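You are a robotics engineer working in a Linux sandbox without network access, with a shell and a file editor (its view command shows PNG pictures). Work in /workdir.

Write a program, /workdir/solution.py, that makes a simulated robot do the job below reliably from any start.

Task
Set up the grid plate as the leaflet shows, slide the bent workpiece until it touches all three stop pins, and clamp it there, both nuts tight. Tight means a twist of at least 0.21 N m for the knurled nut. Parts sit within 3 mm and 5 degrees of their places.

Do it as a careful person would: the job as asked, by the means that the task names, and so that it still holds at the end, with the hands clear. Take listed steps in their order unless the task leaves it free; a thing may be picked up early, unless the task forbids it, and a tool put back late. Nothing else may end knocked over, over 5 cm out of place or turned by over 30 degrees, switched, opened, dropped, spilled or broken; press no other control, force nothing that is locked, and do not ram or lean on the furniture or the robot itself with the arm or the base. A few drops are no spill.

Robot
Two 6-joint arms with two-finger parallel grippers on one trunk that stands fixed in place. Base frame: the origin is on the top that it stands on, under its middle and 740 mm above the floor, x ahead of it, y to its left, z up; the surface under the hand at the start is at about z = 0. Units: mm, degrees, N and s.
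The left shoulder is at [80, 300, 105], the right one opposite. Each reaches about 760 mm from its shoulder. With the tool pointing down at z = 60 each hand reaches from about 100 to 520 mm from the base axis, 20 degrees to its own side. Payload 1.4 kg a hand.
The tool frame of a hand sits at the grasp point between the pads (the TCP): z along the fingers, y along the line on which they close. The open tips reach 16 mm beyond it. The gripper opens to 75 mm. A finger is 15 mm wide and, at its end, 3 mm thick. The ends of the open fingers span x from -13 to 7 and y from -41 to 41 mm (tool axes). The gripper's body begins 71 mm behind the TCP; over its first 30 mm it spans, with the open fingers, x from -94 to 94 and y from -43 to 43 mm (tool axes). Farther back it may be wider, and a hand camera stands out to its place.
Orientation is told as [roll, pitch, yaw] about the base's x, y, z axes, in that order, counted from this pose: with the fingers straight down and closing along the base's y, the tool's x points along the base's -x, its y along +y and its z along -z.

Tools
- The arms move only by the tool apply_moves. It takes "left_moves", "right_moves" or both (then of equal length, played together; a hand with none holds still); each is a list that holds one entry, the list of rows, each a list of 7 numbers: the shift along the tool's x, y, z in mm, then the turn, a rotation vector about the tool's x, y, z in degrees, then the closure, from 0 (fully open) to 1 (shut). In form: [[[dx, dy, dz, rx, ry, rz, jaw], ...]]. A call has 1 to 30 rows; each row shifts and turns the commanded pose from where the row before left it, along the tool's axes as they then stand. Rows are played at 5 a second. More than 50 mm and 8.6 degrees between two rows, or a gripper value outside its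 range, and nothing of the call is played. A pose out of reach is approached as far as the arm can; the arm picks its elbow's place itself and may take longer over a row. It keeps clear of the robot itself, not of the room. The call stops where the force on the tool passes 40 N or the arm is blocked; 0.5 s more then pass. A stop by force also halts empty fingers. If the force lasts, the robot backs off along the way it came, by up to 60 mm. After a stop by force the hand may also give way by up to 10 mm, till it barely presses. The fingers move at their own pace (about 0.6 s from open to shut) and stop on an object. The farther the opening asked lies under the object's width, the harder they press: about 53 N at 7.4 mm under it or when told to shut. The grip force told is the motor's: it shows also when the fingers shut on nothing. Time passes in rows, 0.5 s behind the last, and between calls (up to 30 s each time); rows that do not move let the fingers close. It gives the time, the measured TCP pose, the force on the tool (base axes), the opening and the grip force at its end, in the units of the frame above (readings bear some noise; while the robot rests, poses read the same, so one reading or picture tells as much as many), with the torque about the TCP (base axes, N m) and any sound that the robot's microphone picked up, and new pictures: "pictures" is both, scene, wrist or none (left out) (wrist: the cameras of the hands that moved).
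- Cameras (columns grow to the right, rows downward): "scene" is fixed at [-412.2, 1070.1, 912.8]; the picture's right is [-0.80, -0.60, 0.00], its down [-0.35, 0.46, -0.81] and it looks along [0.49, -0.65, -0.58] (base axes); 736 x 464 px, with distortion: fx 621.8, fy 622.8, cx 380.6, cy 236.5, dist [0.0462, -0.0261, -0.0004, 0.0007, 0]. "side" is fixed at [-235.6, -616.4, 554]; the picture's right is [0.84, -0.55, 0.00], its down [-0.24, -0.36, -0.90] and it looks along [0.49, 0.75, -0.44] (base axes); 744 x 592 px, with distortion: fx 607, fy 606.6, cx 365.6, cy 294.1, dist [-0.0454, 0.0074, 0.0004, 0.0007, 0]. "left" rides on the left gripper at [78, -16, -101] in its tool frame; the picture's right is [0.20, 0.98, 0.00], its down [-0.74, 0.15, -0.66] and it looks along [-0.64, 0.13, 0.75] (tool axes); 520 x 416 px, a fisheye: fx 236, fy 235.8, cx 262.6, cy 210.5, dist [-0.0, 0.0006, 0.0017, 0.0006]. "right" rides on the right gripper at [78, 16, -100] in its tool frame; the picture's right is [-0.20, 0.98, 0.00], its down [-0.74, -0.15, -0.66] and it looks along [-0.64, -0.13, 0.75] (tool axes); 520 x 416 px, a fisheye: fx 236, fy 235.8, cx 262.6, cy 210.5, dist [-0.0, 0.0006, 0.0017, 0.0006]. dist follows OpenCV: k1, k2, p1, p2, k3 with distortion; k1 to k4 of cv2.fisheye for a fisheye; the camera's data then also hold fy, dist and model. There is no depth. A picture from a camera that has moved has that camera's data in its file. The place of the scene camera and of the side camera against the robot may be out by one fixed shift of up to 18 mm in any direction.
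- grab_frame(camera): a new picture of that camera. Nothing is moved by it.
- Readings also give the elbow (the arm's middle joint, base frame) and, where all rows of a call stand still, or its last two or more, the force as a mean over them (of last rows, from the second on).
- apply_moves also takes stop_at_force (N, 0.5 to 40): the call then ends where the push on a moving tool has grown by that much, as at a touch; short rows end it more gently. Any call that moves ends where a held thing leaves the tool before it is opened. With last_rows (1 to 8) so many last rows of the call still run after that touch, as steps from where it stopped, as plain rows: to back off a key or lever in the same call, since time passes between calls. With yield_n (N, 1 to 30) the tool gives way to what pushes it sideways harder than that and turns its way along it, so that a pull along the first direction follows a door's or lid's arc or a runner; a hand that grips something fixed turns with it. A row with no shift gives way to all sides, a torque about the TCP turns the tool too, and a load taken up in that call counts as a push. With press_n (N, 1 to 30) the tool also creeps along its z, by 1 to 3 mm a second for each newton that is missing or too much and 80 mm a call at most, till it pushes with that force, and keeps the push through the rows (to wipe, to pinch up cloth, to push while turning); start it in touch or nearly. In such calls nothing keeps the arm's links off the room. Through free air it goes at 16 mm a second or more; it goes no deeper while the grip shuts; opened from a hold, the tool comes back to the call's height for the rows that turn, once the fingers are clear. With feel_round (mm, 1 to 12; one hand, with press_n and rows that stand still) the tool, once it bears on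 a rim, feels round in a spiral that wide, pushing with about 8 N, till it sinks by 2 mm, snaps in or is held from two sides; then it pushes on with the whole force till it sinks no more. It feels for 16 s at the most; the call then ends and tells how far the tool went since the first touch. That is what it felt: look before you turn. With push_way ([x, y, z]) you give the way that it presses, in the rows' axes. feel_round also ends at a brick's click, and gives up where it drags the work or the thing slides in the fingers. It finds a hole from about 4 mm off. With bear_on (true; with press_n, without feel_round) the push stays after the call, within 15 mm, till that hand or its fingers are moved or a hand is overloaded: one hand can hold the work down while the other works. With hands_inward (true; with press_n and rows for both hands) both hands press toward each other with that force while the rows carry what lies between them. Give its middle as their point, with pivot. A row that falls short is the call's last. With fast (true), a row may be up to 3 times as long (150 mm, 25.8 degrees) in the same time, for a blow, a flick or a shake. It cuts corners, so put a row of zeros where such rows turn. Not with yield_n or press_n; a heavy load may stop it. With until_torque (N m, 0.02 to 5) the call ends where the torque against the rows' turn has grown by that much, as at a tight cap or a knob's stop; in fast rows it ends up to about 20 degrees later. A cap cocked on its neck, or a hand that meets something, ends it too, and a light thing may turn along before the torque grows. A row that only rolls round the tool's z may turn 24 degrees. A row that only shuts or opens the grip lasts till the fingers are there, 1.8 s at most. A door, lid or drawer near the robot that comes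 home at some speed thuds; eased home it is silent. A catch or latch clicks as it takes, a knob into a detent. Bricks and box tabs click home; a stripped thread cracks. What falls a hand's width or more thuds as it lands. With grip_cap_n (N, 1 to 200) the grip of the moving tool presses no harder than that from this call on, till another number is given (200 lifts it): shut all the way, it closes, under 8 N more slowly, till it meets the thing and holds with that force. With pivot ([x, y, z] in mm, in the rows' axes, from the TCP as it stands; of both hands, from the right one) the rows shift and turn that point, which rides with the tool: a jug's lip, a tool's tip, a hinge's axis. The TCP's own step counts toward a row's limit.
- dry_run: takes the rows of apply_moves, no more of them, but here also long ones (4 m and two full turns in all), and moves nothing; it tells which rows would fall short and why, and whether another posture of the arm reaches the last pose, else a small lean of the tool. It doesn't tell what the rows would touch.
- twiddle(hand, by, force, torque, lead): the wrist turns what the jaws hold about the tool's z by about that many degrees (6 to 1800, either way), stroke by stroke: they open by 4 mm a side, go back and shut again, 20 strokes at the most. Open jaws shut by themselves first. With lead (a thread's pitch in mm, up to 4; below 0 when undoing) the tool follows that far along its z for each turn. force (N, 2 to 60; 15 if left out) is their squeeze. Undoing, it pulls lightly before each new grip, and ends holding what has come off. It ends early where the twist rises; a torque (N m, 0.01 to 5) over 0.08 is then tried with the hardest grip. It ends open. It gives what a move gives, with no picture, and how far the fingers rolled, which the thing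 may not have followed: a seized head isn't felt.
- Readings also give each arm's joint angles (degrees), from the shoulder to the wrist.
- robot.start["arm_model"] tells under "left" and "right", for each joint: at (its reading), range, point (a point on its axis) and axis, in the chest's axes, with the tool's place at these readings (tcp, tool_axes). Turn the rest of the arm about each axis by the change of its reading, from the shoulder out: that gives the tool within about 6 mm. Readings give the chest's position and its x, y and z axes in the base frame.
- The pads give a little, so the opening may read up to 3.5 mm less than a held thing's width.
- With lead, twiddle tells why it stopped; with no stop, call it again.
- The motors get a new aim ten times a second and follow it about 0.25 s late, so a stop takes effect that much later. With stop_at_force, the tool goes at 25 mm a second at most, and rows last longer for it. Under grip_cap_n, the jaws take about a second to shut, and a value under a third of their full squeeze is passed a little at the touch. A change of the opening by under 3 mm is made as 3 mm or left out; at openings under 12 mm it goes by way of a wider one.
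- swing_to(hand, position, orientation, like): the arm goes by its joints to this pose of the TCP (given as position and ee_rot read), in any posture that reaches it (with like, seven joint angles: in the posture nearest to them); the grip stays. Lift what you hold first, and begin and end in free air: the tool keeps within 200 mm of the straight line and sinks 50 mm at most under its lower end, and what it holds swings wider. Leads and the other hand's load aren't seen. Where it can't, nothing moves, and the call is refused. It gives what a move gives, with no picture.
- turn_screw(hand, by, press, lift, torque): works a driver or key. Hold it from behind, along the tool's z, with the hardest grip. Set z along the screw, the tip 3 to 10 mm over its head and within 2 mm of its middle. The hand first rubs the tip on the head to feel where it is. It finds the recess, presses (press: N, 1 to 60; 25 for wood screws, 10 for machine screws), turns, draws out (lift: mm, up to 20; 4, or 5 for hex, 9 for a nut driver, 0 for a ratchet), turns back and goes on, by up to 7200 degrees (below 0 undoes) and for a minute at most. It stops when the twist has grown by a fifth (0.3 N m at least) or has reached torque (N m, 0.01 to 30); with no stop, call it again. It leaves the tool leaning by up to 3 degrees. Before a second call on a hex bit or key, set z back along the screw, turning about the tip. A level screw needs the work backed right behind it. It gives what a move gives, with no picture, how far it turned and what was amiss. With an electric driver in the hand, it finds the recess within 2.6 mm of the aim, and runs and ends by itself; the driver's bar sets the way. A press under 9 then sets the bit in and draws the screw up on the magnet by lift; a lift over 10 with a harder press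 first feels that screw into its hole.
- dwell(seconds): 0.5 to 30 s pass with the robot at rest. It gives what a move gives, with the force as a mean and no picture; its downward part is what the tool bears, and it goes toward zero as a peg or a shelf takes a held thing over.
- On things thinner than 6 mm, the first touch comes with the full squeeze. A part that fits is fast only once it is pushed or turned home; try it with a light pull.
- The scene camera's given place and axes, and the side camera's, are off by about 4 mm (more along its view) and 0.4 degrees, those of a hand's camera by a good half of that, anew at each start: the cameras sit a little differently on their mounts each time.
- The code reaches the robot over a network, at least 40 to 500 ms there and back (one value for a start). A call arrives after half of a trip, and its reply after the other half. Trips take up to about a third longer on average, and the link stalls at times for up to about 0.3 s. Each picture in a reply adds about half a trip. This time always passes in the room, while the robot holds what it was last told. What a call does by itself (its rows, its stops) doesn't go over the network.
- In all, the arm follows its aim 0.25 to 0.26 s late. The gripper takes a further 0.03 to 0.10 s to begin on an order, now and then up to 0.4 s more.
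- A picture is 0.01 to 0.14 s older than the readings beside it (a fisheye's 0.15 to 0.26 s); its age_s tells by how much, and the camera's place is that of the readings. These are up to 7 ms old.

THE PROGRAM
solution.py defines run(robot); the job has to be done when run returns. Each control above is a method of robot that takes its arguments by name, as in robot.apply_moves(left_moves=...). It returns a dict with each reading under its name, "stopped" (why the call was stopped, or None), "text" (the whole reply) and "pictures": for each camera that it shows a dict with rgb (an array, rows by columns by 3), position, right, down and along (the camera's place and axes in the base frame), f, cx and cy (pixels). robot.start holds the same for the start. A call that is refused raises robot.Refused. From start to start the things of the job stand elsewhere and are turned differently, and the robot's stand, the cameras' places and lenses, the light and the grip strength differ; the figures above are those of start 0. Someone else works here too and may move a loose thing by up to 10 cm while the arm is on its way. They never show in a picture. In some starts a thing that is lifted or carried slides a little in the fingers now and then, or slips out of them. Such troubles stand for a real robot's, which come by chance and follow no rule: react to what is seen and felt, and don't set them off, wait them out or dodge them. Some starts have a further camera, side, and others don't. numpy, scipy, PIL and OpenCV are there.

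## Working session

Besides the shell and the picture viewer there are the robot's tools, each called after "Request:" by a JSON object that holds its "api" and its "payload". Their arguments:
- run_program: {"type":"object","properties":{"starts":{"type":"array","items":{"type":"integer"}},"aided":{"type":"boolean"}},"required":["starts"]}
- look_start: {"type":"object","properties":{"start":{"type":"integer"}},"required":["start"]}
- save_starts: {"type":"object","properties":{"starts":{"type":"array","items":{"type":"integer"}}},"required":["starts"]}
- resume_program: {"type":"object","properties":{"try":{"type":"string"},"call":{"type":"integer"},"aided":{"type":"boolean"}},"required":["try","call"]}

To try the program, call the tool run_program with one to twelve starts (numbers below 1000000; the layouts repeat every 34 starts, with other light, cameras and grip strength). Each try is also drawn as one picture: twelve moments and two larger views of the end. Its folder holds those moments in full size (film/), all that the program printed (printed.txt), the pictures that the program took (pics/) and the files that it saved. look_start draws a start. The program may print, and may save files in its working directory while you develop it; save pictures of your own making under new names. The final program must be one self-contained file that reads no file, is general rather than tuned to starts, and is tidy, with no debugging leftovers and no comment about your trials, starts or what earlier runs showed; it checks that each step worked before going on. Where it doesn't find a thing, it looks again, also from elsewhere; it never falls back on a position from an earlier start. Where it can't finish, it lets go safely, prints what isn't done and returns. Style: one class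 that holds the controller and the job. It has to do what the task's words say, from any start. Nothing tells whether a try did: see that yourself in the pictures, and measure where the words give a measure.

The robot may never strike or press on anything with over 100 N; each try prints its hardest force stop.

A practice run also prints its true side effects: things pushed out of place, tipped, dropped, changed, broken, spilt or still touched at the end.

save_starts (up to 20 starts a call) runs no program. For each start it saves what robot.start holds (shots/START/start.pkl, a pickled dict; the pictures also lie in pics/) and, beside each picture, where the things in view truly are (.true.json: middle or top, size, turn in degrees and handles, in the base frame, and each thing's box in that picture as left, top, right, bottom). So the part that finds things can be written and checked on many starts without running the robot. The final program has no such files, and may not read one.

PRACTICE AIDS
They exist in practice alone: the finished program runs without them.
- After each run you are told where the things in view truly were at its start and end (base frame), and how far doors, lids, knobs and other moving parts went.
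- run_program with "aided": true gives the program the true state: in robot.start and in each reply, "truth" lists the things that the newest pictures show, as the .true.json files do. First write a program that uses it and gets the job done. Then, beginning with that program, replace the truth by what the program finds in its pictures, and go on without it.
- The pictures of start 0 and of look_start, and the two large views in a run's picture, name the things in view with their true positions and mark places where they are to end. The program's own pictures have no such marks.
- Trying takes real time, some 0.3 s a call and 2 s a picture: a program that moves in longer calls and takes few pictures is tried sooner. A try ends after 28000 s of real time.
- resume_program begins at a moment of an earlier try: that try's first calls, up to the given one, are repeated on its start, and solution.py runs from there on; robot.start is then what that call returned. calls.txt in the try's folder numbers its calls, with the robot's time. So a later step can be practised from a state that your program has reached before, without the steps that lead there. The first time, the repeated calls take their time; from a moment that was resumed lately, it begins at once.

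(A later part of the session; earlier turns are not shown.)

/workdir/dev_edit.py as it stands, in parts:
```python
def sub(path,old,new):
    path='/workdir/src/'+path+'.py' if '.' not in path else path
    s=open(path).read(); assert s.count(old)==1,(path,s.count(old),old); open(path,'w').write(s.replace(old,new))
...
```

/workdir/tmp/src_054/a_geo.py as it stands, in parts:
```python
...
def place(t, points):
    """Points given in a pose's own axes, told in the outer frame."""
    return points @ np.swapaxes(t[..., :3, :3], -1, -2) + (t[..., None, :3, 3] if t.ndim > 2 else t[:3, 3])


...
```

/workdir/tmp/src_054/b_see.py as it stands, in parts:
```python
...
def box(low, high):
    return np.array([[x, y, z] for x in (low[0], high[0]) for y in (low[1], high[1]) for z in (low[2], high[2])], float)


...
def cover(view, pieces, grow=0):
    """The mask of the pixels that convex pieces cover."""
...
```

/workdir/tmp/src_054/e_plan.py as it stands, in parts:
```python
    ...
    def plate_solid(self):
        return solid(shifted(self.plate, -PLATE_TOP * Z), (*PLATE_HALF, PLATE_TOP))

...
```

View /workdir/tmp/a.png

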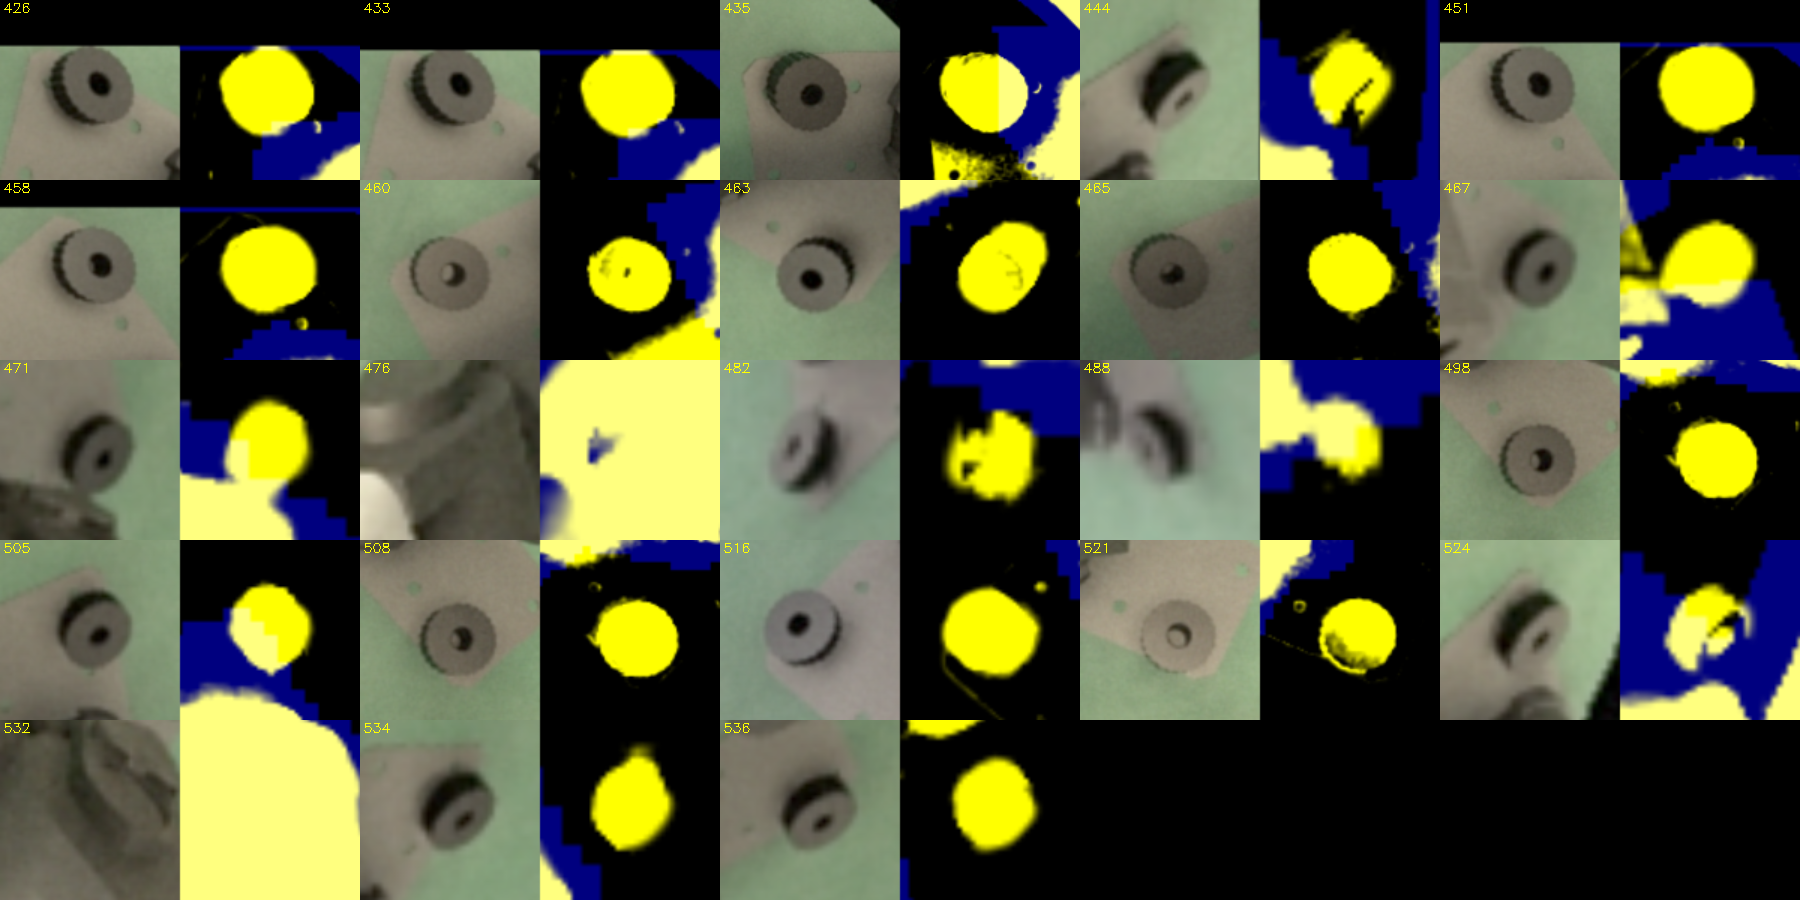

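```bash
cd /workdir && diff -r tmp/src_054 src; ls; cat dev_off.py | head -120
```

```text
diff -r tmp/src_054/b_tparts.py src/b_tparts.py
11a12,21
> def off_the_feet(view, shade, plain):
>     """How surely each pixel shows something else than the arms' grey feet. What lies on them is a little darker."""
>     feet = cover(view, [place(foot.at, box(-foot.half, foot.half)) for foot in FEET], 2)
>     level = -np.inf
>     for _ in range(3):
>         weight = plain * (feet & view.free & (shade > level - 0.05))
>         level = cv2.blur(shade * weight, (61, 61)) / (cv2.blur(weight, (61, 61)) + 1e-3)
>     return np.where(feet, ramp(level - shade, 0.06, 0.18), 1)
> 
> 
23c33
<             "black": lambda: np.maximum(plain * ramp(shade, 0.5, 0.2), dark),
---
>             "black": lambda: np.maximum(plain * ramp(shade, 0.5, 0.2), dark) * off_the_feet(view, shade, plain),
diff -r tmp/src_054/f_find.py src/f_find.py
18c18
<         on_plate = cover(view, [place(shape.at, box(-shape.half, shape.half)) for shape in FEET + [self.plate_solid()]])
---
>         on_plate = cover(view, [place(shape.at, box(-shape.half, shape.half)) for shape in [self.plate_solid()]])
build.py
dev_drop.py
dev_edit.py
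dev_hook.py
dev_log.py
dev_off.py
dev_run.py
dev_undo.py
dev_util.py
exp1.py
exp10.py
exp11.py
exp12.py
exp13.py
exp14.py
exp15.py
exp16.py
exp2.py
exp3.py
exp4.py
exp5.py
exp6.py
exp7.py
exp8.py
exp9.py
exp9_data.py
exp_base.py
exp_cal.py
kin.py
lg.sh
lint.py
mk_resume.py
pics
runs
shots
show.py
show2.py
solution.py
src
st.sh
start0
t_all.py
t_all2.py
t_body.py
t_cal.py
t_chk.py
t_close.py
t_close2.py
t_col.py
t_dim.py
t_drag.py
t_edge.py
t_fing.py
t_fing2.py
t_flip.py
t_flip2.py
t_flip3.py
t_flip4.py
t_gap.py
t_geo.py
t_grip.py
t_held.py
t_holes.py
t_id.py
t_insp.py
t_lag.py
t_lag2.py
t_lay.py
t_leaf.py
t_lock.py
t_map.py
t_maps.py
t_model.py
t_model2.py
t_model3.py
t_model4.py
t_model5.py
t_motor.py
t_near.py
t_near2.py
t_near3.py
t_plan.py
t_plates.py
t_pnp.py
t_prof.py
t_rack.py
t_recal.py
t_recal2.py
t_rob.py
t_rough.py
t_route.py
t_self.py
t_self2.py
t_self3.py
t_self4.py
t_shape.py
t_shape2.py
t_steps.py
t_survey.py
t_track.py
t_why.py
t_wp.py
t_wp2.py
tmp
import pickle,glob,time,sys,json
from dev_util import save,tile,truth
def source(): return ''.join(open(f).read() for f in sorted(glob.glob('/workdir/src/[a-y]_*.py')))
exec(source())
np.set_printoptions(suppress=True,linewidth=180,precision=2)
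def offline(run,name='survey.pkl'):
    f=Fixturer(Record(start=pickle.load(open(f'runs/{run}/start.pkl','rb')))); return f,views_of(f,run,name)
def views_of(f,run,name):
    A={a.name:a for a in f.arms}
    return [Record(**{**d,'arm':A[d['hand']],'others':list(zip(f.arms,d['others']))}) for d in pickle.load(open(f'runs/{run}/{name}','rb'))]
def bright(im): 
    im=im.astype(np.float32); return (255*np.clip(im/np.percentile(im,99.5),0,1)**.7).astype(np.uint8)
def loaded(run,name='views.pkl'):
    f,V=offline(run,name); c=pickle.load(open(f'runs/{run}/cal.pkl','rb')); f.plate=c['plate']
    for a,(e,m,g) in zip(f.arms,c['arms']): a.errors,a.mount,a.gains=e,m,g; a.base=base_error(a.side,e)
    return f,V
def billboard(v,c,size,px=300):
    """picture rectified on the plane through c facing the camera, z up"""
    d=unit(c-v.camera[:3,3]); r=unit(np.cross(d,Z)) if abs(d[2])<.97 else unit(np.cross(d,X)); u=np.cross(r,d); a=np.linspace(-.5,.5,px)*size
    uv=project(v,c+a[None,:,None]*r-a[:,None,None]*u).astype(np.float32)
    im=cv2.remap((v.rgb*v.arm.gains).astype(np.float32),uv,None,cv2.INTER_CUBIC)
    def to(P):
        w=P-v.camera[:3,3]; w=v.camera[:3,3]+w*(((c-v.camera[:3,3])@d)/(w@d))[...,None]-c
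        return np.stack([(w@r/size+.5)*(px-1),(.5-w@u/size)*(px-1)],-1)
    return (255*np.clip(im/max(60,np.percentile(im,99.5)),0,1)**.65).astype(np.uint8),to,np.degrees(np.arccos(-d[2]))

def calibrated(run,name='survey.pkl'):
    f,V=offline(run,name)
    for a in f.arms: f.learn_camera(a,[v for v in V if v.arm is a][:6])
    left=[f.develop(v) for v in V]
    for _ in range(2): left=[v for v in left if not f.sight_plate(v)]
    for v in V: v.camera=f.camera(v.arm,v.q,v.slack)
    return f,V
def overlay(v,kind,at,size=None,px=300,text=''):
    P=np.vstack([c for _,c in kind.pieces]); c=place(at,(P.min(0)+P.max(0))/2); size=size or np.linalg.norm(np.ptp(P,axis=0))*1.05+6
    im,to,off=billboard(v,c,size,px); im=im.copy()
    for col,pts,pix,n in outline(v,kind,at):
        for p in to(pts): cv2.circle(im,(int(p[0]*8),int(p[1]*8)),7,(255,0,255),-1,cv2.LINE_AA,3)
    cv2.putText(im,f'{off:.0f}deg '+text,(3,12),0,.4,(255,255,0)); return im
SHORT={'rest pad':'pad','stop pin':'pin','spacer sleeve':'sleeve','knurled nut':'nut','clamp strap':'strap','bent steel workpiece':'workpiece'}
KIND={k.name:k for k in (PAD,PIN,SLEEVE,NUT,STRAP,WORKPIECE)}
def logged(run):
    run=sorted(glob.glob(f'/workdir/runs/{run}*'))[0]
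    f=Fixturer(Record(start=pickle.load(open(run+'/start.pkl','rb')))); c=pickle.load(open(run+'/cal.pkl','rb')); f.plate=c['plate']
    for a,(e,m,g) in zip(f.arms,c['arms']): a.errors,a.mount,a.gains=e,m,g; a.base=base_error(a.side,e)
    A={a.name:a for a in f.arms}; L=pickle.load(open(run+'/views.pkl','rb'))
    def get(n):
        d=L[n]; return f.develop(Record(**{**d,'rgb':cv2.imdecode(d['rgb'],1),'arm':A[d['hand']],'others':list(zip(f.arms,d['others']))}))
    return f,L,get
def cached(run):
    import os
    p=f'/workdir/runs/{run}/cal.pkl'
    if not os.path.exists(p):
        f,V=calibrated(run); pickle.dump(dict(plate=f.plate,arms=[(a.errors,a.mount,a.gains) for a in f.arms]),open(p,'wb'))
    f,V=loaded(run,'survey.pkl'); return f,[f.develop(v) for v in V]
def all_truth(s):
    T={}
    for c in ('scene','left','right','side'):
        try:
            for t in json.load(open(f'/workdir/shots/{s%34}/pics/000_{c}.true.json'))['things']: T[t['name'],tuple(t['centre'])]=t
        except FileNotFoundError: pass
    return list(T.values())
def draw_map(f):
    im=np.zeros((*f.clear.shape,3),np.uint8); im[f.clear]=(0,60,0); im[~f.clear]=(70,70,70)
    for s,c in zip(f.furniture[::-1],[(255,255,0),(200,80,80),(80,80,255),(255,255,255)]): im[gap(s,CELLS+12*Z)<0]=c
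    for p in f.parts:
        for s in part_solids(p): im[np.min([gap(s,CELLS+z*Z) for z in range(1,60,6)],0)<1]=(255,0,255)
    return im.transpose(1,0,2)[::-1,::-1]
def judge(found,s):
    out=[]; T=[t for t in all_truth(s) if t['name'] in SHORT]; used=set()
    for t in T:
        c=[(np.linalg.norm(place(g.at,(g.kind.corners.min(0)+g.kind.corners.max(0))/2)-t['centre']),k) for k,g in enumerate(found) if g.kind.name==SHORT[t['name']]]
        d,k=min(c,default=(999,0))
        if d>22: out.append(f"MISS:{SHORT[t['name']]}{t['centre']}"); continue
        g=found[k]; used.add(k); tilt=np.degrees(np.arccos(np.clip(g.at[2,2],-1,1))); dy=(heading(g.at[:3,0])-t['yaw']+180)%360-180
        out.append(f"{g.kind.name[:3]} {g.score:.2f}/{d:.0f}"+(f" TILT{tilt:.0f}vs{t['tilt']}" if abs(tilt-t['tilt'])>15 else '')+(f' YAW{dy:.0f}' if g.kind.closing is not None and abs(dy)>15 else ''))
    return ' '.join(out)+' || '+' '.join(f"{g.kind.name[:3]} {g.score:.2f}@{middle(g)[0]:.0f},{middle(g)[1]:.0f}" for k,g in enumerate(found) if k not in used)
def stocked(run,n=None):
    f,L,get=logged(run); t0=[k for k,d in enumerate(L) if d['fits']][0]
    f.take_stock([get(k) for k in range(n or t0)]); return f,L,get
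```

```bash
cd /workdir && cat src/b_tparts.py && sed -n 1,140p src/f_find.py; ls runs | tail -50; nproc
```

```text
def lathe(*profile, sides=24):
    """The corners of a turned piece from its (radius, height) pairs."""
    circle = turn(Z, np.arange(sides) * 360 / sides)[:, :, 0]
    return np.vstack([circle * radius + height * Z for radius, height in profile])


def ramp(value, low, high):
    return np.clip((value - low) / (high - low), 0, 1)


def off_the_feet(view, shade, plain):
    """How surely each pixel shows something else than the arms' grey feet. What lies on them is a little darker."""
    feet = cover(view, [place(foot.at, box(-foot.half, foot.half)) for foot in FEET], 2)
    level = -np.inf
    for _ in range(3):
        weight = plain * (feet & view.free & (shade > level - 0.05))
        level = cv2.blur(shade * weight, (61, 61)) / (cv2.blur(weight, (61, 61)) + 1e-3)
    return np.where(feet, ramp(level - shade, 0.06, 0.18), 1)


def tint(view, colour):
    """How well each pixel of a picture shows a colour, from 0 to 1."""
    if colour not in view.tints:
        red, blue = view.hue[..., 0], view.hue[..., 1]
        plain = ramp(np.hypot(red - MAT_HUE[0], blue - MAT_HUE[1]), 0.12, 0.24) * ramp(np.hypot(red, blue), 0.34, 0.24)
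        shade = cv2.GaussianBlur(view.light, (0, 0), 0.7) - view.mat_light
        dark = ramp(shade, -0.55, -0.9) * ramp(np.hypot(red, blue) + 0.3 * np.minimum(shade + 1, 0), 0.5, 0.35)
        view.tints[colour] = np.uint8(255.5 * {
            "blue": lambda: ramp(blue - red, 0.4, 0.7) * ramp(blue, 0.05, 0.25),
            "brass": lambda: ramp(blue, -0.32, -0.55) * ramp(red + 0.2 * blue, 0.35, 0.2),
            "orange": lambda: ramp(red + 0.2 * blue, 0.25, 0.5),
            "black": lambda: np.maximum(plain * ramp(shade, 0.5, 0.2), dark) * off_the_feet(view, shade, plain),
            "steel": lambda: plain,
            "white": lambda: plain * ramp(shade, 0.3, 0.7),
            "mat": lambda: cv2.erode((view.mat & (shade > -1.3)).view(np.uint8), np.ones((2, 2))),
            "any": lambda: ramp(np.hypot(red - MAT_HUE[0], blue - MAT_HUE[1]), 0.12, 0.24),
        }[colour]())
    return view.tints[colour] / np.float32(255)


def grasp_table(closing, headings, anchors, depths, contact):
    """Tool poses in a part's frame that close on its contact points, and their costs."""
    rotations = (turn(closing, np.arange(-180, 180, 7.5))[:, None] @ turn(Z, headings) @ DOWN).reshape(-1, 3, 3)
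    tools = np.concatenate([pose(rotations, anchor - rotations @ [1 - depth / 4, 0, 16 - depth])
                            for anchor in np.array(anchors, float) for depth in depths])
    x, _, z = np.moveaxis(place(np.linalg.inv(tools), np.array(contact, float)), -1, 0)
    front, back, _ = finger_slice(16 - z)
    held = (z < 15) & (z > -14) & (x < front - 1) & (x > back + 1)
    length = np.sqrt(12 * sum(np.ma.array(v, mask=~held).var(1).filled(0) for v in (x, z)))
    bite = np.max(np.where(held, 16 - z, 0), 1)
    good = length > 5
    return tools[good], 8 / length[good] + 8 / bite[good]


def part_kind(name, pieces, bores, width, grasps, stances, closing=None):
    """A kind of part: its convex pieces with their colours, its bores (x, y, top, radius), how it is gripped,
    and how it can lie on the bench (turn, cost of leaving it so). Turned parts have no closing way of their own."""
    corners, solids, balls = np.vstack([points for _, points in pieces]), [], []
    for _, points in pieces:
        low, high = points.min(0), points.max(0)
        half, radius = (high - low) / 2, 0.0
        if closing is None:
            half, radius = half * Z, half[0]
        solids.append(solid(pose(position=(low + high) / 2), half, radius))
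        rim = [np.linspace(a, b, int((b - a) / 18) + 2) for a, b in zip(low, high)]
        balls += [(x, y, z, 1) for x in rim[0] for y in rim[1] for z in rim[2]]
    stances = [(pose(rotation, -(corners @ rotation.T)[:, 2].min() * Z), cost) for rotation, cost in stances]
    return Record(name=name, pieces=pieces, bores=bores, width=width, grasps=grasps[0], grasp_costs=grasps[1],
                  stances=stances, closing=closing, corners=corners, solids=solids, balls=np.array(balls),
                  hand=hand_balls(width + JAW_ROOM, width), colour=pieces[0][0], anchor=grasps[0][:, :3, 3].mean(0),
                  size=np.linalg.norm(np.ptp(corners, axis=0)), middle=(pieces[0][1].min(0) + pieces[0][1].max(0)) / 2,
                  spins=pose(turn(Z, np.arange(0, 360, 15 if closing is None else 360))))


def round_grasps(low, high, heights):
    return grasp_table(Y, [0], np.outer(heights, Z), (4, 6, 9, 12), np.outer(np.arange(low, high + 0.1), Z))


UPRIGHT, FLIPPED, LYING = turn(Y, [0, 180, 90])
PEG = lathe((3.8, 0), (4.8, 1), (4.8, PEG_LENGTH))
STRAP_SIDE = ((-12.8, 0), (-12.8, 9.85), (24, 9.85), (45.4, 4.1), (45.4, 0))
PAD = part_kind("pad", [("blue", lathe((12.8, 14), (12.8, 28.1), (11.9, 29))), ("any", PEG)], [], 26,
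                round_grasps(14, 28, (19, 21.5, 24)), [(UPRIGHT, 4), (FLIPPED, 0), (LYING, 1)])
PIN = part_kind("pin", [("brass", lathe((7.85, 14), (7.85, 54.4), (6.3, 56))), ("brass", PEG)], [], 16,
                round_grasps(14, 54, (20, 29, 38, 47)), [(UPRIGHT, 12), (LYING, 3)])
SLEEVE = part_kind("sleeve", [("black", lathe((8.7, 0), (9.45, 0.7), (9.45, 16.3), (8.7, 17)))],
                   [(0, 0, 17, 4.8)], 18.7, round_grasps(1, 16, (7, 10)), [(UPRIGHT, 0), (LYING, 6)])
NUT = part_kind("nut", [("black", lathe((14.7, 5), (14.7, 17))), ("black", lathe((8, 0), (8, 5)))],
                [(0, 0, 17, 4.2)], 29.5, round_grasps(5, 17, (11,)), [(UPRIGHT, 0), (FLIPPED, 0), (LYING, 3)])
STRAP = part_kind("strap", [("orange", np.array([[x, y, z] for x in (-10.75, 10.75) for y, z in STRAP_SIDE]))],
                  [(0, 0, 9.85, 4.65)], 22,
                  grasp_table(X, [90, -90], [(0, 3, 5)], (2, 3, 4.5, 7),
                              [(0, y, z) for y in range(-12, 23, 2) for z in range(1, 10, 2)]),
                  [(UPRIGHT, 0), (FLIPPED, 0), (turn(X, 90), 6)], X)
WORKPIECE = part_kind("workpiece",
                      [("steel", box((-70, -45, 0), (70, 45, 2))), ("steel", box((-70, 43, 0), (70, 45, 34)))],
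                      [(-50, 12, 2, 4.5), (50, 12, 2, 4.5)], 2,
                      grasp_table(Y, [0, 180], [(0, 44, 22)], (6, 11),
                                  [(x, 44, z) for x in range(-24, 25, 3) for z in range(4, 35, 3)]),
                      [(UPRIGHT, 0)], Y)
KINDS = (WORKPIECE, PAD, PIN, STRAP, NUT, SLEEVE)
PINCHES = (turn(Z, np.arange(0, 360, 10))[:, None, None] @ turn(X, np.arange(-24, 25, 12))[:, None]
           @ turn(Y, np.arange(-62, 41, 6)) @ DOWN).reshape(-1, 3, 3)


def new_part(kind, at, score):
    """A part: its pose, how well it was recognised, its failed grasps, its pose in a hand, that hand's pose
    as it took it, and its entry in the fixture."""
    return Record(kind=kind, at=at, score=score, tries=0, grip=None, source=None, home=None)


def alike(kind):
    return [other for other in KINDS if other.colour == kind.colour]


def twist(kind, a, b):
    """The angle between two poses of a part, as far as it can be told."""
    if kind.closing is not None:
        return np.linalg.norm(as_change(np.linalg.inv(a) @ b)[3:])
    along = a[:3, 2] @ b[:3, 2]
    return np.degrees(np.arccos(np.clip(abs(along) if kind is SLEEVE else along, -1, 1)))


def distinct(guesses, angle, count):
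    """The first few guesses that differ in kind or by more than an angle."""
    out = []
    for guess in guesses:
        if len(out) == count or guess.score < 0.05:
            break
        if all(guess.kind is not other.kind or twist(guess.kind, guess.at, other.at) > angle for other in out):
            out.append(guess)
    return out


def leans(part):
    return max(part.at[2, :3] @ stance[2, :3] for stance, _ in part.kind.stances) < 0.99 and (
        part.kind.closing is not None or 0.14 < abs(part.at[2, 2]) < 0.99)


def resting_spread(part, spread, height=2):
    """How far a part that rests on something may be from its pose: shifts and turns."""
    even = part.kind.closing is None and abs(part.at[2, 2]) > 0.9
    return [spread, spread, height, 0.7, 0.7, 1 if even else 2 * spread]


def grounded(view, part, at):
    """A pose of a part, moved along the line of sight till it is as low as the part stands."""
    sight = place(at, part.kind.middle) - view.camera[:3, 3]
    rise = place(part.at, part.kind.corners)[:, 2].min() - place(at, part.kind.corners)[:, 2].min()
    return shifted(at, sight * rise / sight[2])


def way_up(view, nut, at):
    """A standing nut's true pose. Its outline is the same either way up, but a collar on top lifts its dark bore."""
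    def brightness(at):
        upright = at[2, 2] > 0
        return sample(view.light, project(view, place(at, lathe((2.2, 17 * upright))))).mean() - 0.2 * upright

    return min((at, grounded(view, nut, at @ pose(FLIPPED, 22 * Z))), key=brightness)


def part_pieces(part):
    return [place(part.at, corners) for _, corners in part.kind.pieces]


def middle(part):
    return place(part.at, part.kind.middle)


def part_solids(part):
    return [solid(part.at @ shape.at, shape.half, shape.radius) for shape in part.kind.solids]


def load_balls(part):
    return np.c_[place(part.grip, part.kind.balls[:, :3]), part.kind.balls[:, 3]]


def hover(tools):
    """Where the open fingers come from on their way to a grasp."""
    return shifted(tools, HOVER * unit(Z - tools[..., :3, 2]))


def passages(stop, tools):
    """The poses that the tool passes on its ways to a stop and from it."""
    return np.array([hover(tools), (tools + hover(tools)) / 2, tools, shifted(tools, stop.rise * Z)])


def likeness(tools, earlier, stop):
    """For each earlier tool pose near a stop, the distances of some tool poses from it and their alignment, up to 3."""
    for tool in earlier:
        if np.linalg.norm((tool - stop.at)[:3, 3]) < 130:
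            yield np.linalg.norm((tools - tool)[:, :3, 3], axis=1), (tools * tool)[:, :3, :3].sum((1, 2))


def pinches(part, share):
    """Tool poses with a spot along a part between their tips, how wide the part is there, and how deep they bite."""
    kind, corners = part.kind, place(part.at, part.kind.corners)
    spans, slopes = np.ptp(kind.corners, axis=0), np.abs(PINCHES[:, 2, 1])
    spot = place(part.at, kind.middle + share * spans * (spans == spans.max()))
    tools = pose(PINCHES, spot) @ pose(position=(-1, 0, -13))
    few = corners[::1 + len(corners) // 24]
    inside = np.unique(np.linspace(few[:, None], few, 12).reshape(-1, 3).round(), axis=0)[::1 + len(few) // 6]
    widths = np.zeros(len(tools))
    for _ in range(2):
        lowest = (tools[:, 2] @ HAND_EXTREMES).min(1) - slopes * (widths / 2 + 12)
        tools = shifted(tools, np.outer(np.maximum(1.5 - lowest, 0), Z))
        x, y, z = np.moveaxis(place(np.linalg.inv(tools), inside), -1, 0)
        front, back, _ = finger_slice(16 - z)
        between = np.ma.array(y, mask=(z > 19) | (x > front + 3) | (x < back - 4))
        low, high = between.min(1).filled(0), between.max(1).filled(0)
        tools, widths = shifted(tools, PINCHES[:, :, 1] * (low + high)[:, None] / 2), high - low
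    return tools, widths, corners[:, 2].max() - tools[:, 2] @ [1, 0, 16, 1] - slopes * widths / 2


def squares(kind, grip):
    """Whether fingers that shut on a part at a pose in the hand turn it square to them."""
    way = grip[1, :3]
    along = np.hypot(*way[:2]) if kind.closing is None else abs(way @ kind.closing)
    return along > (0.4 if kind in (PIN, WORKPIECE) else 0.8)


def squared(kind, grip):
    """A part's pose in the hand once the shut fingers have squared and centred it."""
    way, anchor = grip[1, :3], place(np.linalg.inv(grip), 6 * Z)
    if kind.closing is None:
        want, anchor = unit(way * [1, 1, 0]), anchor * Z
    else:
        want, anchor = kind.closing * np.sign(way @ kind.closing), anchor + (kind.anchor - anchor) * kind.closing
    rotation = grip[:3, :3] @ Rotation.from_rotvec(np.cross(want, way)).as_matrix()
    return pose(rotation, place(grip, anchor) * [1, 0, 1] - rotation @ anchor)


def outline(view, kind, at):
    """Points on a thing's outline and on the rims of its bores, their normals in the picture, and the colour inside."""
    rings, out = [], []
    for colour, corners in kind.pieces:
        corners = place(at, corners)
        ring = corners[cv2.convexHull(project(view, corners).astype(np.float32), returnPoints=False)[:, 0]]
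        rings.append((colour, ring))
    facing = at[:3, 2] @ unit(view.camera[:3, 3] - at[:3, 3])
    for x, y, top, radius in kind.bores if abs(facing) > 0.35 else ():
        rings.append((None, place(at, lathe((radius, top * (facing > 0))) + [x, y, 0])))
    traced = []
    for colour, ring in rings:
        ring = np.vstack([ring, ring[:1]])
        length = np.r_[0, np.cumsum(np.linalg.norm(np.diff(project(view, ring), axis=0), axis=1) + 1e-6)]
        stops = np.linspace(0, length[-1], int(np.clip(length[-1] / 2, 12, 110)), endpoint=False)
        points, ahead = (resample(ring, length, (stops + extra) % length[-1]) for extra in (0, 0.3))
        pixels = project(view, points)
        normals = unit(project(view, ahead) - pixels)[:, ::-1] * [1, -1]
        traced.append((colour, points, pixels, normals * np.sign(((pixels - pixels.mean(0)) * normals).sum())))
    for colour, points, pixels, normals in traced:
        keep = np.all([sample(view.free.view(np.uint8), pixels + normals * d) > 0 for d in (-1.5, 2.5)], 0)
        for _, _, around, _ in traced[not colour:len(kind.pieces)]:
            if around is not pixels:
                polygon = around.astype(np.float32)
                keep &= np.array([cv2.pointPolygonTest(polygon, p, True) < -0.3 for p in (pixels + normals).tolist()])
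        if keep.any():
            out.append((colour, points[keep], pixels[keep], normals[keep]))
    return out


def find_edges(view, colour, pixels, normals, reach):
    """How far along each normal the nearest fitting edge lies, and how sure that is."""
    along = np.arange(-reach - 2, reach + 2.1, 0.5)
    line = pixels[:, None] + normals[:, None] * along[:, None]
    side = normals[:, None, ::-1] * [0.8, -0.8]
    colours = np.sqrt(sum(sample(view.rgb.astype(np.float32), line + k * side) for k in (-1, 0, 1)) / 3)
    steps = np.array([values[:, 6:-2] - values[:, 2:-6] for values in (colours, colours ** 3.6)])
    if colour == "brass":
        own = unit((colours ** 3.6 * sample(tint(view, colour), line)[..., None] ** 4).sum((0, 1)))
        steps[1] -= (steps[1] @ own)[..., None] * own
    strength, sharp = np.sqrt(steps.mean(-1) ** 2 + 9 * steps.var(-1))
    score = strength / (strength + 1.0)
    if colour:
        match = sample(tint(view, colour), line)
        inside, outside = match[:, :-8], match[:, 8:]
        score = score * (0.15 + inside) * (1.2 - outside * (colour != "steel" or reach > 2.5))
    best = np.clip((score * (1 - 0.35 * (along[4:-4] / reach) ** 2)).argmax(1), 1, score.shape[1] - 2)
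    sure = np.minimum(score[np.arange(len(best)), best] / 0.4, 1)
    for values in (strength, sharp, sharp, sharp):
        around = np.take_along_axis(values, best[:, None] + [-1, 0, 1], 1)
        best = np.clip(best + around.argmax(1) - 1, 1, score.shape[1] - 2)
    around = np.take_along_axis(sharp, best[:, None] + [-1, 0, 1], 1)
    return along[best + 4] + 0.5 * peak_offset(*around.T), sure * (around.argmax(1) == 1)


REACHES = (22, 14, 9, 6, 4, 3, 2, 2)


def fit_outline(views, kind, at, frame, spread, reaches):
    """Moves a thing, by shifts and turns in a frame's axes that are likely within a spread, till its outline fits."""
    x, spread, local = np.zeros(7), np.r_[spread, 0.35], np.linalg.inv(frame) @ at
    quality, error = 0.0, spread
    for reach in reaches:
        now, rows, misses, weights = frame @ nudge(x), [], [], []
        for view in views:
            for colour, points, pixels, normals in outline(view, kind, now @ local):
                offset, sure = find_edges(view, colour, pixels, normals, reach)
                moves = np.concatenate([np.broadcast_to(frame[:3, :3].T[:, None], (3, len(points), 3)),
                                        np.radians(np.cross(frame[:3, :3].T[:, None], points - now[:3, 3]))])
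                slopes = ((project(view, points + 0.1 * moves) - pixels) * normals).sum(-1).T / 0.1
                rows.append(np.c_[slopes, np.full(len(points), 1.0 if colour else -1.0)])
                misses.append(offset - rows[-1][:, 6] * x[6])
                weights.append(sure)
        if not rows:
            break
        rows, misses, weights, step = np.vstack(rows), np.concatenate(misses), np.concatenate(weights), np.zeros(7)
        for scale in (reach, reach / 2, max(reach / 4, 0.5), max(reach / 4, 0.5)):
            trust = weights / (1 + ((misses - rows @ step) / scale) ** 2) / 0.8 ** 2
            normal = rows.T @ (rows * trust[:, None]) + np.diag(spread ** -2.0)
            step = np.linalg.solve(normal, rows.T @ (trust * misses) - x / spread ** 2)
        x = x + step
        quality = np.sum(np.sqrt(weights) * (np.abs(misses - rows @ step) < 1.0)) / max(len(misses), 20)
        error = np.sqrt(np.diag(np.linalg.inv(normal)))
    return Record(at=frame @ nudge(x) @ local, quality=quality, change=x, error=error)



def cheapest_chain(table, stop_costs, grasp_costs, holder):
    """The cost and the (stop, arm, grasp) steps of the best way to stop 0, from stop 1 or from an arm's last grasp.
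    The table holds the cost of each stop for each arm and grasp."""
    to_go, rounds = np.where(np.arange(len(table)), np.inf, 0.0), []
    for _ in range(4):
        leaving = table + to_go[:, None, None]
        taking = (table + leaving.min(0) + grasp_costs).reshape(len(table), -1)
        rounds.append((leaving, taking))
        to_go = np.r_[0, (taking.min(1) + stop_costs)[1:]]
    if holder is None:
        total, hold = taking[1].min(), divmod(taking[1].argmin(), table.shape[2])
        steps = [(1, *hold)]
    else:
        steps, hold = [], (holder, table.shape[2] - 1)
        total = leaving[:, hold[0], hold[1]].min()
    if not np.isfinite(total):
        return total, []
    for k in range(3, -1, -1):
        stop = rounds[k][0][:, hold[0], hold[1]].argmin()
        steps.append((stop, *hold))
        if stop == 0:
            return total, steps
        hold = divmod(rounds[k - 1][1][stop].argmin(), table.shape[2])
        steps.append((stop, *hold))

    # ---- Finding things

    def installed(self, kind):
        return [part for part in self.parts if part.home and part.kind is kind]

    def bare(self, view, but=None):
        """A picture without the robot, the leaflet and the known parts, but with what lies on the workpiece."""
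        shapes = MAST + self.leaflet
        for arm, q in view.others:
            shapes += arm_solids(arm.side, q + arm.errors[:6])[:3 if arm is view.arm else None]
        pieces = [piece for part in self.parts if part is not but for piece in part_pieces(part)]
        pieces += [place(self.plate, GRID[name] + lathe((3, 0), (3, STUD_HEIGHT))) for name in STUDS]
        deck = cover(view, [part_pieces(part)[0] for part in self.installed(WORKPIECE)])
        above = [piece for piece in pieces if piece[:, 2].max() > DECK_TOP + 3]
        out = masked(view, shade_of(view, shapes) | cover(view, pieces, 3) & ~deck | cover(view, above, 3))
        darker = cv2.morphologyEx(cv2.GaussianBlur(view.light, (0, 0), 1), cv2.MORPH_BLACKHAT, np.ones((61, 61)))
        on_plate = cover(view, [place(shape.at, box(-shape.half, shape.half)) for shape in [self.plate_solid()]])
        black = tint(view, "black") * np.where(on_plate, ramp(darker, 0.5, 0.9), 1)
        out.tints = {**view.tints, "black": np.uint8(255.5 * black)}
        return out

    def supports(self):
        """The solids on which a part could come to rest."""
        level = self.installed(PAD) + self.installed(WORKPIECE)
        return self.rack + [self.plate_solid()] + [part_solids(part)[0] for part in level]

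    def trials(self, kind, view, point, leaning):
        """Poses in which a picture would show a part at a point, each with a handicap for being unlikely."""
        turns = [(stance[:3, :3], 0.01 * k + 0.005 * cost * bool(k)) for k, (stance, cost) in enumerate(kind.stances)]
        if leaning:
            axes, tilts = ([Y], (25, 45, 65, 115, 135)) if kind.closing is None else ([X, -X, Y, -Y], (18,))
            turns += [(turn(axis, tilt), 0.06) for axis in axes for tilt in tilts]
        floors = {0.0} | {round(top_of(shape)) for shape in self.supports() if gap(shape, point[None])[0] < 45}
        out = []
        for rotation, handicap in turns:
            even = kind.closing is None and abs(rotation[2, 2]) > 0.99
            for turned in turn(Z, np.arange(0, 360, 360 if even else 15)) @ rotation:
                lowest = (kind.corners @ turned[2]).min()
                out += [(turned, floor - lowest, handicap) for floor in floors]
        if kind in (PAD, PIN) and PLATE_TOP in floors:
            out.append((np.eye(3), PLATE_TOP - PEG_LENGTH, -0.02))
        sight = point - view.camera[:3, 3]
        return [(pose(turned, cast(view, sight, z + turned[2] @ kind.middle) - turned @ kind.middle), handicap)
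                for turned, z, handicap in out]

    def stands(self, part):
        """Whether a part could be at a pose: on free ground, not in or under anything, and borne by something."""
        corners, centre, supports = place(part.at, part.kind.corners), middle(part), self.supports()
        lowest = corners[:, 2].min()
        mapped = (MAP_LOW <= centre[:2]).all() and (centre[:2] <= MAP_HIGH).all()
        if not mapped or not on_map(self.ground.view(np.uint8), centre[None])[0]:
            return False
        if abs(lowest - PLATE_TOP + PEG_LENGTH) < 1 and part.kind in (PAD, PIN):
            return np.linalg.norm(place(self.plate, HOLES) - centre * (X + Y) - PLATE_TOP * Z, axis=1).min() < 8
        under = np.array([[*centre[:2], lowest - 1]])
        bearers = [shape for shape in supports if not (part.kind.colour == "black" and shape in self.rack)]
        return (min(gap(shape, corners[corners[:, 2] > lowest + 4]).min() for shape in supports) > -4
                and min(gap(shape, np.linspace(centre, centre + 16 * Z, 17)).min() for shape in supports) > 0
                and (lowest < 2 or min(gap(shape, under)[0] for shape in bearers) < 0))

    def explain(self, views, kinds, point, leaning=False):
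        """The kinds and poses that explain what the pictures show at a point, as parts with a score, best first."""
        def worth(view):
            sight = point - view.camera[:3, 3]
            around = project(view, point + dots((-0.4, 0, 0.4), (-0.4, 0, 0.4)) * kinds[0].size)
            in_sight = sample(view.free.astype(np.float32), around).mean()
            return in_sight ** 2 * np.maximum(-sight[2], 0) / np.linalg.norm(sight) ** 2.5

        views = sorted(views, key=worth, reverse=True)[:4]
        views = [view for view in views if worth(view) >= 0.3 * worth(views[0])]
        out = []
        for kind in kinds:
            poses, handicaps = zip(*self.trials(kind, views[0], point, leaning))
            scores, poses = match(views, kind, point, poses)
            out += [new_part(kind, at, score) for at, score in zip(poses, scores - handicaps)]
        return filter(self.stands, sorted(out, key=lambda guess: -guess.score))

    def spots(self, views, colours, cells):
        """For each colour, the points at which the pictures agree on a patch of it, the clearest first."""
        out = {colour: [] for colour in colours}
        ground = on_map(self.ground.view(np.uint8), cells) > 0
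        plate, rack = (on_map(footprint(shapes, 6).view(np.uint8), cells) > 0
                       for shapes in (FEET + [self.plate_solid()], self.rack))
        allowed = {"black": ~rack, "steel": ~grown(plate | rack, 12)}
        for level in LEVELS:
            points = cells + level * Z
            mean = overhead(views, points, colours + ["mat"])
            for colour in colours:
                size = 9.0 if colour == "steel" else 1.3
                shown = mean[colour] * ramp(mean["mat"], 0.6, 0.35) * ground * allowed.get(colour, 1)
                peak = cv2.GaussianBlur(shown, (0, 0), size) - cv2.GaussianBlur(shown, (0, 0), 4 * size)
                found = (peak > 0.17 + 0.25 * plate * (colour == "black")) & (peak == cv2.dilate(peak, disc(6 * size)))
                out[colour] += zip(peak[found], points[found])
        return {colour: [point for _, point in sorted(out[colour], key=lambda entry: -entry[0])] for colour in colours}

    def recognise(self, views, kinds, cells=CELLS, but=None):
        """Parts in the pictures that are not known yet, of some kinds and their like in colour, best first."""
        views, found = [self.bare(view, but) for view in views], []
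        for colour, points in self.spots(views, list(dict.fromkeys(kind.colour for kind in kinds)), cells).items():
            like, left = [kind for kind in KINDS if kind.colour == colour], views
            for point in points[:20]:
                if max(sample(view.free * tint(view, colour), project(view, point[None]))[0] for view in left) <= 0.2:
                    continue
                guess = next(self.explain(left, like, point), None)
                if colour != "black" and (guess is None or guess.score < 0.45):
                    guess = next(self.explain(left, like, point, True), None)
                if guess and guess.score > 0.15:
                    found.append(guess)
                    left = [masked(view, cover(view, part_pieces(guess), 3)) for view in left]
        return sorted(found, key=lambda guess: -guess.score)

    def map_bench(self, views):
        """Finds where the bench is clear, the leaflet, the rack, the bin, and the ground on which parts can be."""
        low, high = (overhead(views, CELLS + level * Z, ("mat", "white", "black", "brass")) for level in LEVELS)
        self.clear = np.minimum(low["mat"], high["mat"]) > SOME_MAT
        fixed = MAST[:1] + FEET + [self.plate_solid()]
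        known = footprint(fixed, 8)
        self.leaflet = find_leaflet((low["mat"] > SOME_MAT) | known, low["white"]) or self.leaflet
        self.rack = find_rack(ramp(high["black"], 0.55, 0.95) * ~known) or self.rack
        self.bin = grown(opened(low["brass"] > 0.5, 32), 24) & ~self.clear
        self.known = footprint(fixed + self.rack + self.leaflet, 12)
        large = [island for island, _, length in islands(opened(~self.clear & ~self.known, 8)) if length > 260]
        self.ground = ~grown(np.any(large + [self.bin], 0), 12) & ~footprint(MAST[:1] + self.leaflet, 6)

    def map_around(self, views, point):
        """Clears the map round a point where near pictures show bare bench."""
        cells = cells_near(point, 130)
        seen = np.all([overhead(views, cells + level * Z, ["mat"])["mat"] > SOME_MAT for level in LEVELS], 0)
        columns, rows = ((cells[seen, :2] - MAP_LOW) / CELL).round().astype(int).T
        self.clear[rows, columns] = True
        self.map_clutter()

    def map_clutter(self, height=CLUTTER_HEIGHT):
        """Takes all that is neither clear nor known for an obstacle, but for the open floor behind the robot."""
        self.known |= footprint([shape for part in self.parts for shape in part_solids(part)], 14)
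        rest = opened(~self.clear & ~self.known & (self.ground | (CELLS[..., 0] > BEHIND)), 4)
        self.furniture = self.leaflet + self.rack + [patch(rest, height), patch(self.bin, BIN_HEIGHT)]
047_start365
047_start398
048_start409
048_start411
048_start420
048_start421
048_start422
048_start423
048_start427
048_start430
048_start437
048_start438
049_start408
049_start413
049_start414
049_start420
049_start425
049_start438
050_start450
050_start451
050_start458
050_start463
050_start465
050_start468
051_start451
052_start469
052_start470
052_start473
052_start475
052_start478
052_start479
053_start477
053_start483
053_start486
053_start488
053_start491
053_start494
054_start495
054_start496
054_start500
054_start501
054_start525
054_start528
055_start7000
055_start7001
055_start7002
055_start7003
055_start7004
055_start7005
056_start7004
2
```

```bash
cd /workdir && cat > tmp/e42.py <<'EOF'
from dev_edit import sub
sub('f_find.py', """        on_plate = cover(view, [place(shape.at, box(-shape.half, shape.half)) for shape in [self.plate_solid()]])
""", """        plate = self.plate_solid()
        on_plate = cover(view, [place(plate.at, box(-plate.half, plate.half))])
""")
EOF
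cat dev_edit.py; PYTHONPATH=. python tmp/e42.py; sed -n 140,260p src/f_find.py; grep -n "FEET" src/*.py
```

```text
def sub(path,old,new):
    path='/workdir/src/'+path+'.py' if '.' not in path else path
    s=open(path).read(); assert s.count(old)==1,(path,s.count(old),old); open(path,'w').write(s.replace(old,new))
def method(path,name,new):
    """replace a method or function by name"""
    import re
    path='/workdir/src/'+path+'.py'; s=open(path).read()
    m=re.search(r'^( *)def '+name+r'\(.*?(?=^\1(?:def |# ----)|^(?!\1)\S|\Z)' if re.search(r'^    def '+name+r'\(',s,re.M) else r'^()def '+name+r'\(.*?(?=^\S)|^def '+name+r'\(.*',s,re.S|re.M)
    old=m.group(0); tail=old[len(old.rstrip('\n')):]
    open(path,'w').write(s[:m.start()]+(new.strip('\n')+tail if new else '')+s[m.end():])
src/b_see.py:261:FEET = [solid(pose(position=(60, 300 * side, 0)), (38, 102, 3)) for side in (1, -1)]
src/b_tparts.py:14:    feet = cover(view, [place(foot.at, box(-foot.half, foot.half)) for foot in FEET], 2)
src/f_find.py:84:                       for shapes in (FEET + [self.plate_solid()], self.rack))
src/f_find.py:117:        fixed = MAST[:1] + FEET + [self.plate_solid()]
src/f_grasp.py:32:        roomy = (room > 20) & (np.min([gap(foot, spots) for foot in MAST[:1] + FEET], 0) > 100)Traceback (most recent call last):
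  File "/workdir/tmp/e42.py", line 2, in <module>
    sub('f_find.py', """        on_plate = cover(view, [place(shape.at, box(-shape.half, shape.half)) for shape in [self.plate_solid()]])
    ~~~^^^^^^^^^^^^^^^^^^^^^^^^^^^^^^^^^^^^^^^^^^^^^^^^^^^^^^^^^^^^^^^^^^^^^^^^^^^^^^^^^^^^^^^^^^^^^^^^^^^^^^^^^^^^^^^^^^^^^^^^^^^^^^^^^^
    """, """        plate = self.plate_solid()
    ^^^^^^^^^^^^^^^^^^^^^^^^^^^^^^^^^^^^^^^^^^
            on_plate = cover(view, [place(plate.at, box(-plate.half, plate.half))])
            ^^^^^^^^^^^^^^^^^^^^^^^^^^^^^^^^^^^^^^^^^^^^^^^^^^^^^^^^^^^^^^^^^^^^^^^
    """)
    ^^^^
  File "/workdir/dev_edit.py", line 3, in sub
    s=open(path).read(); assert s.count(old)==1,(path,s.count(old),old); open(path,'w').write(s.replace(old,new))
      ~~~~^^^^^^
FileNotFoundError: [Errno 2] No such file or directory: 'f_find.py'
```

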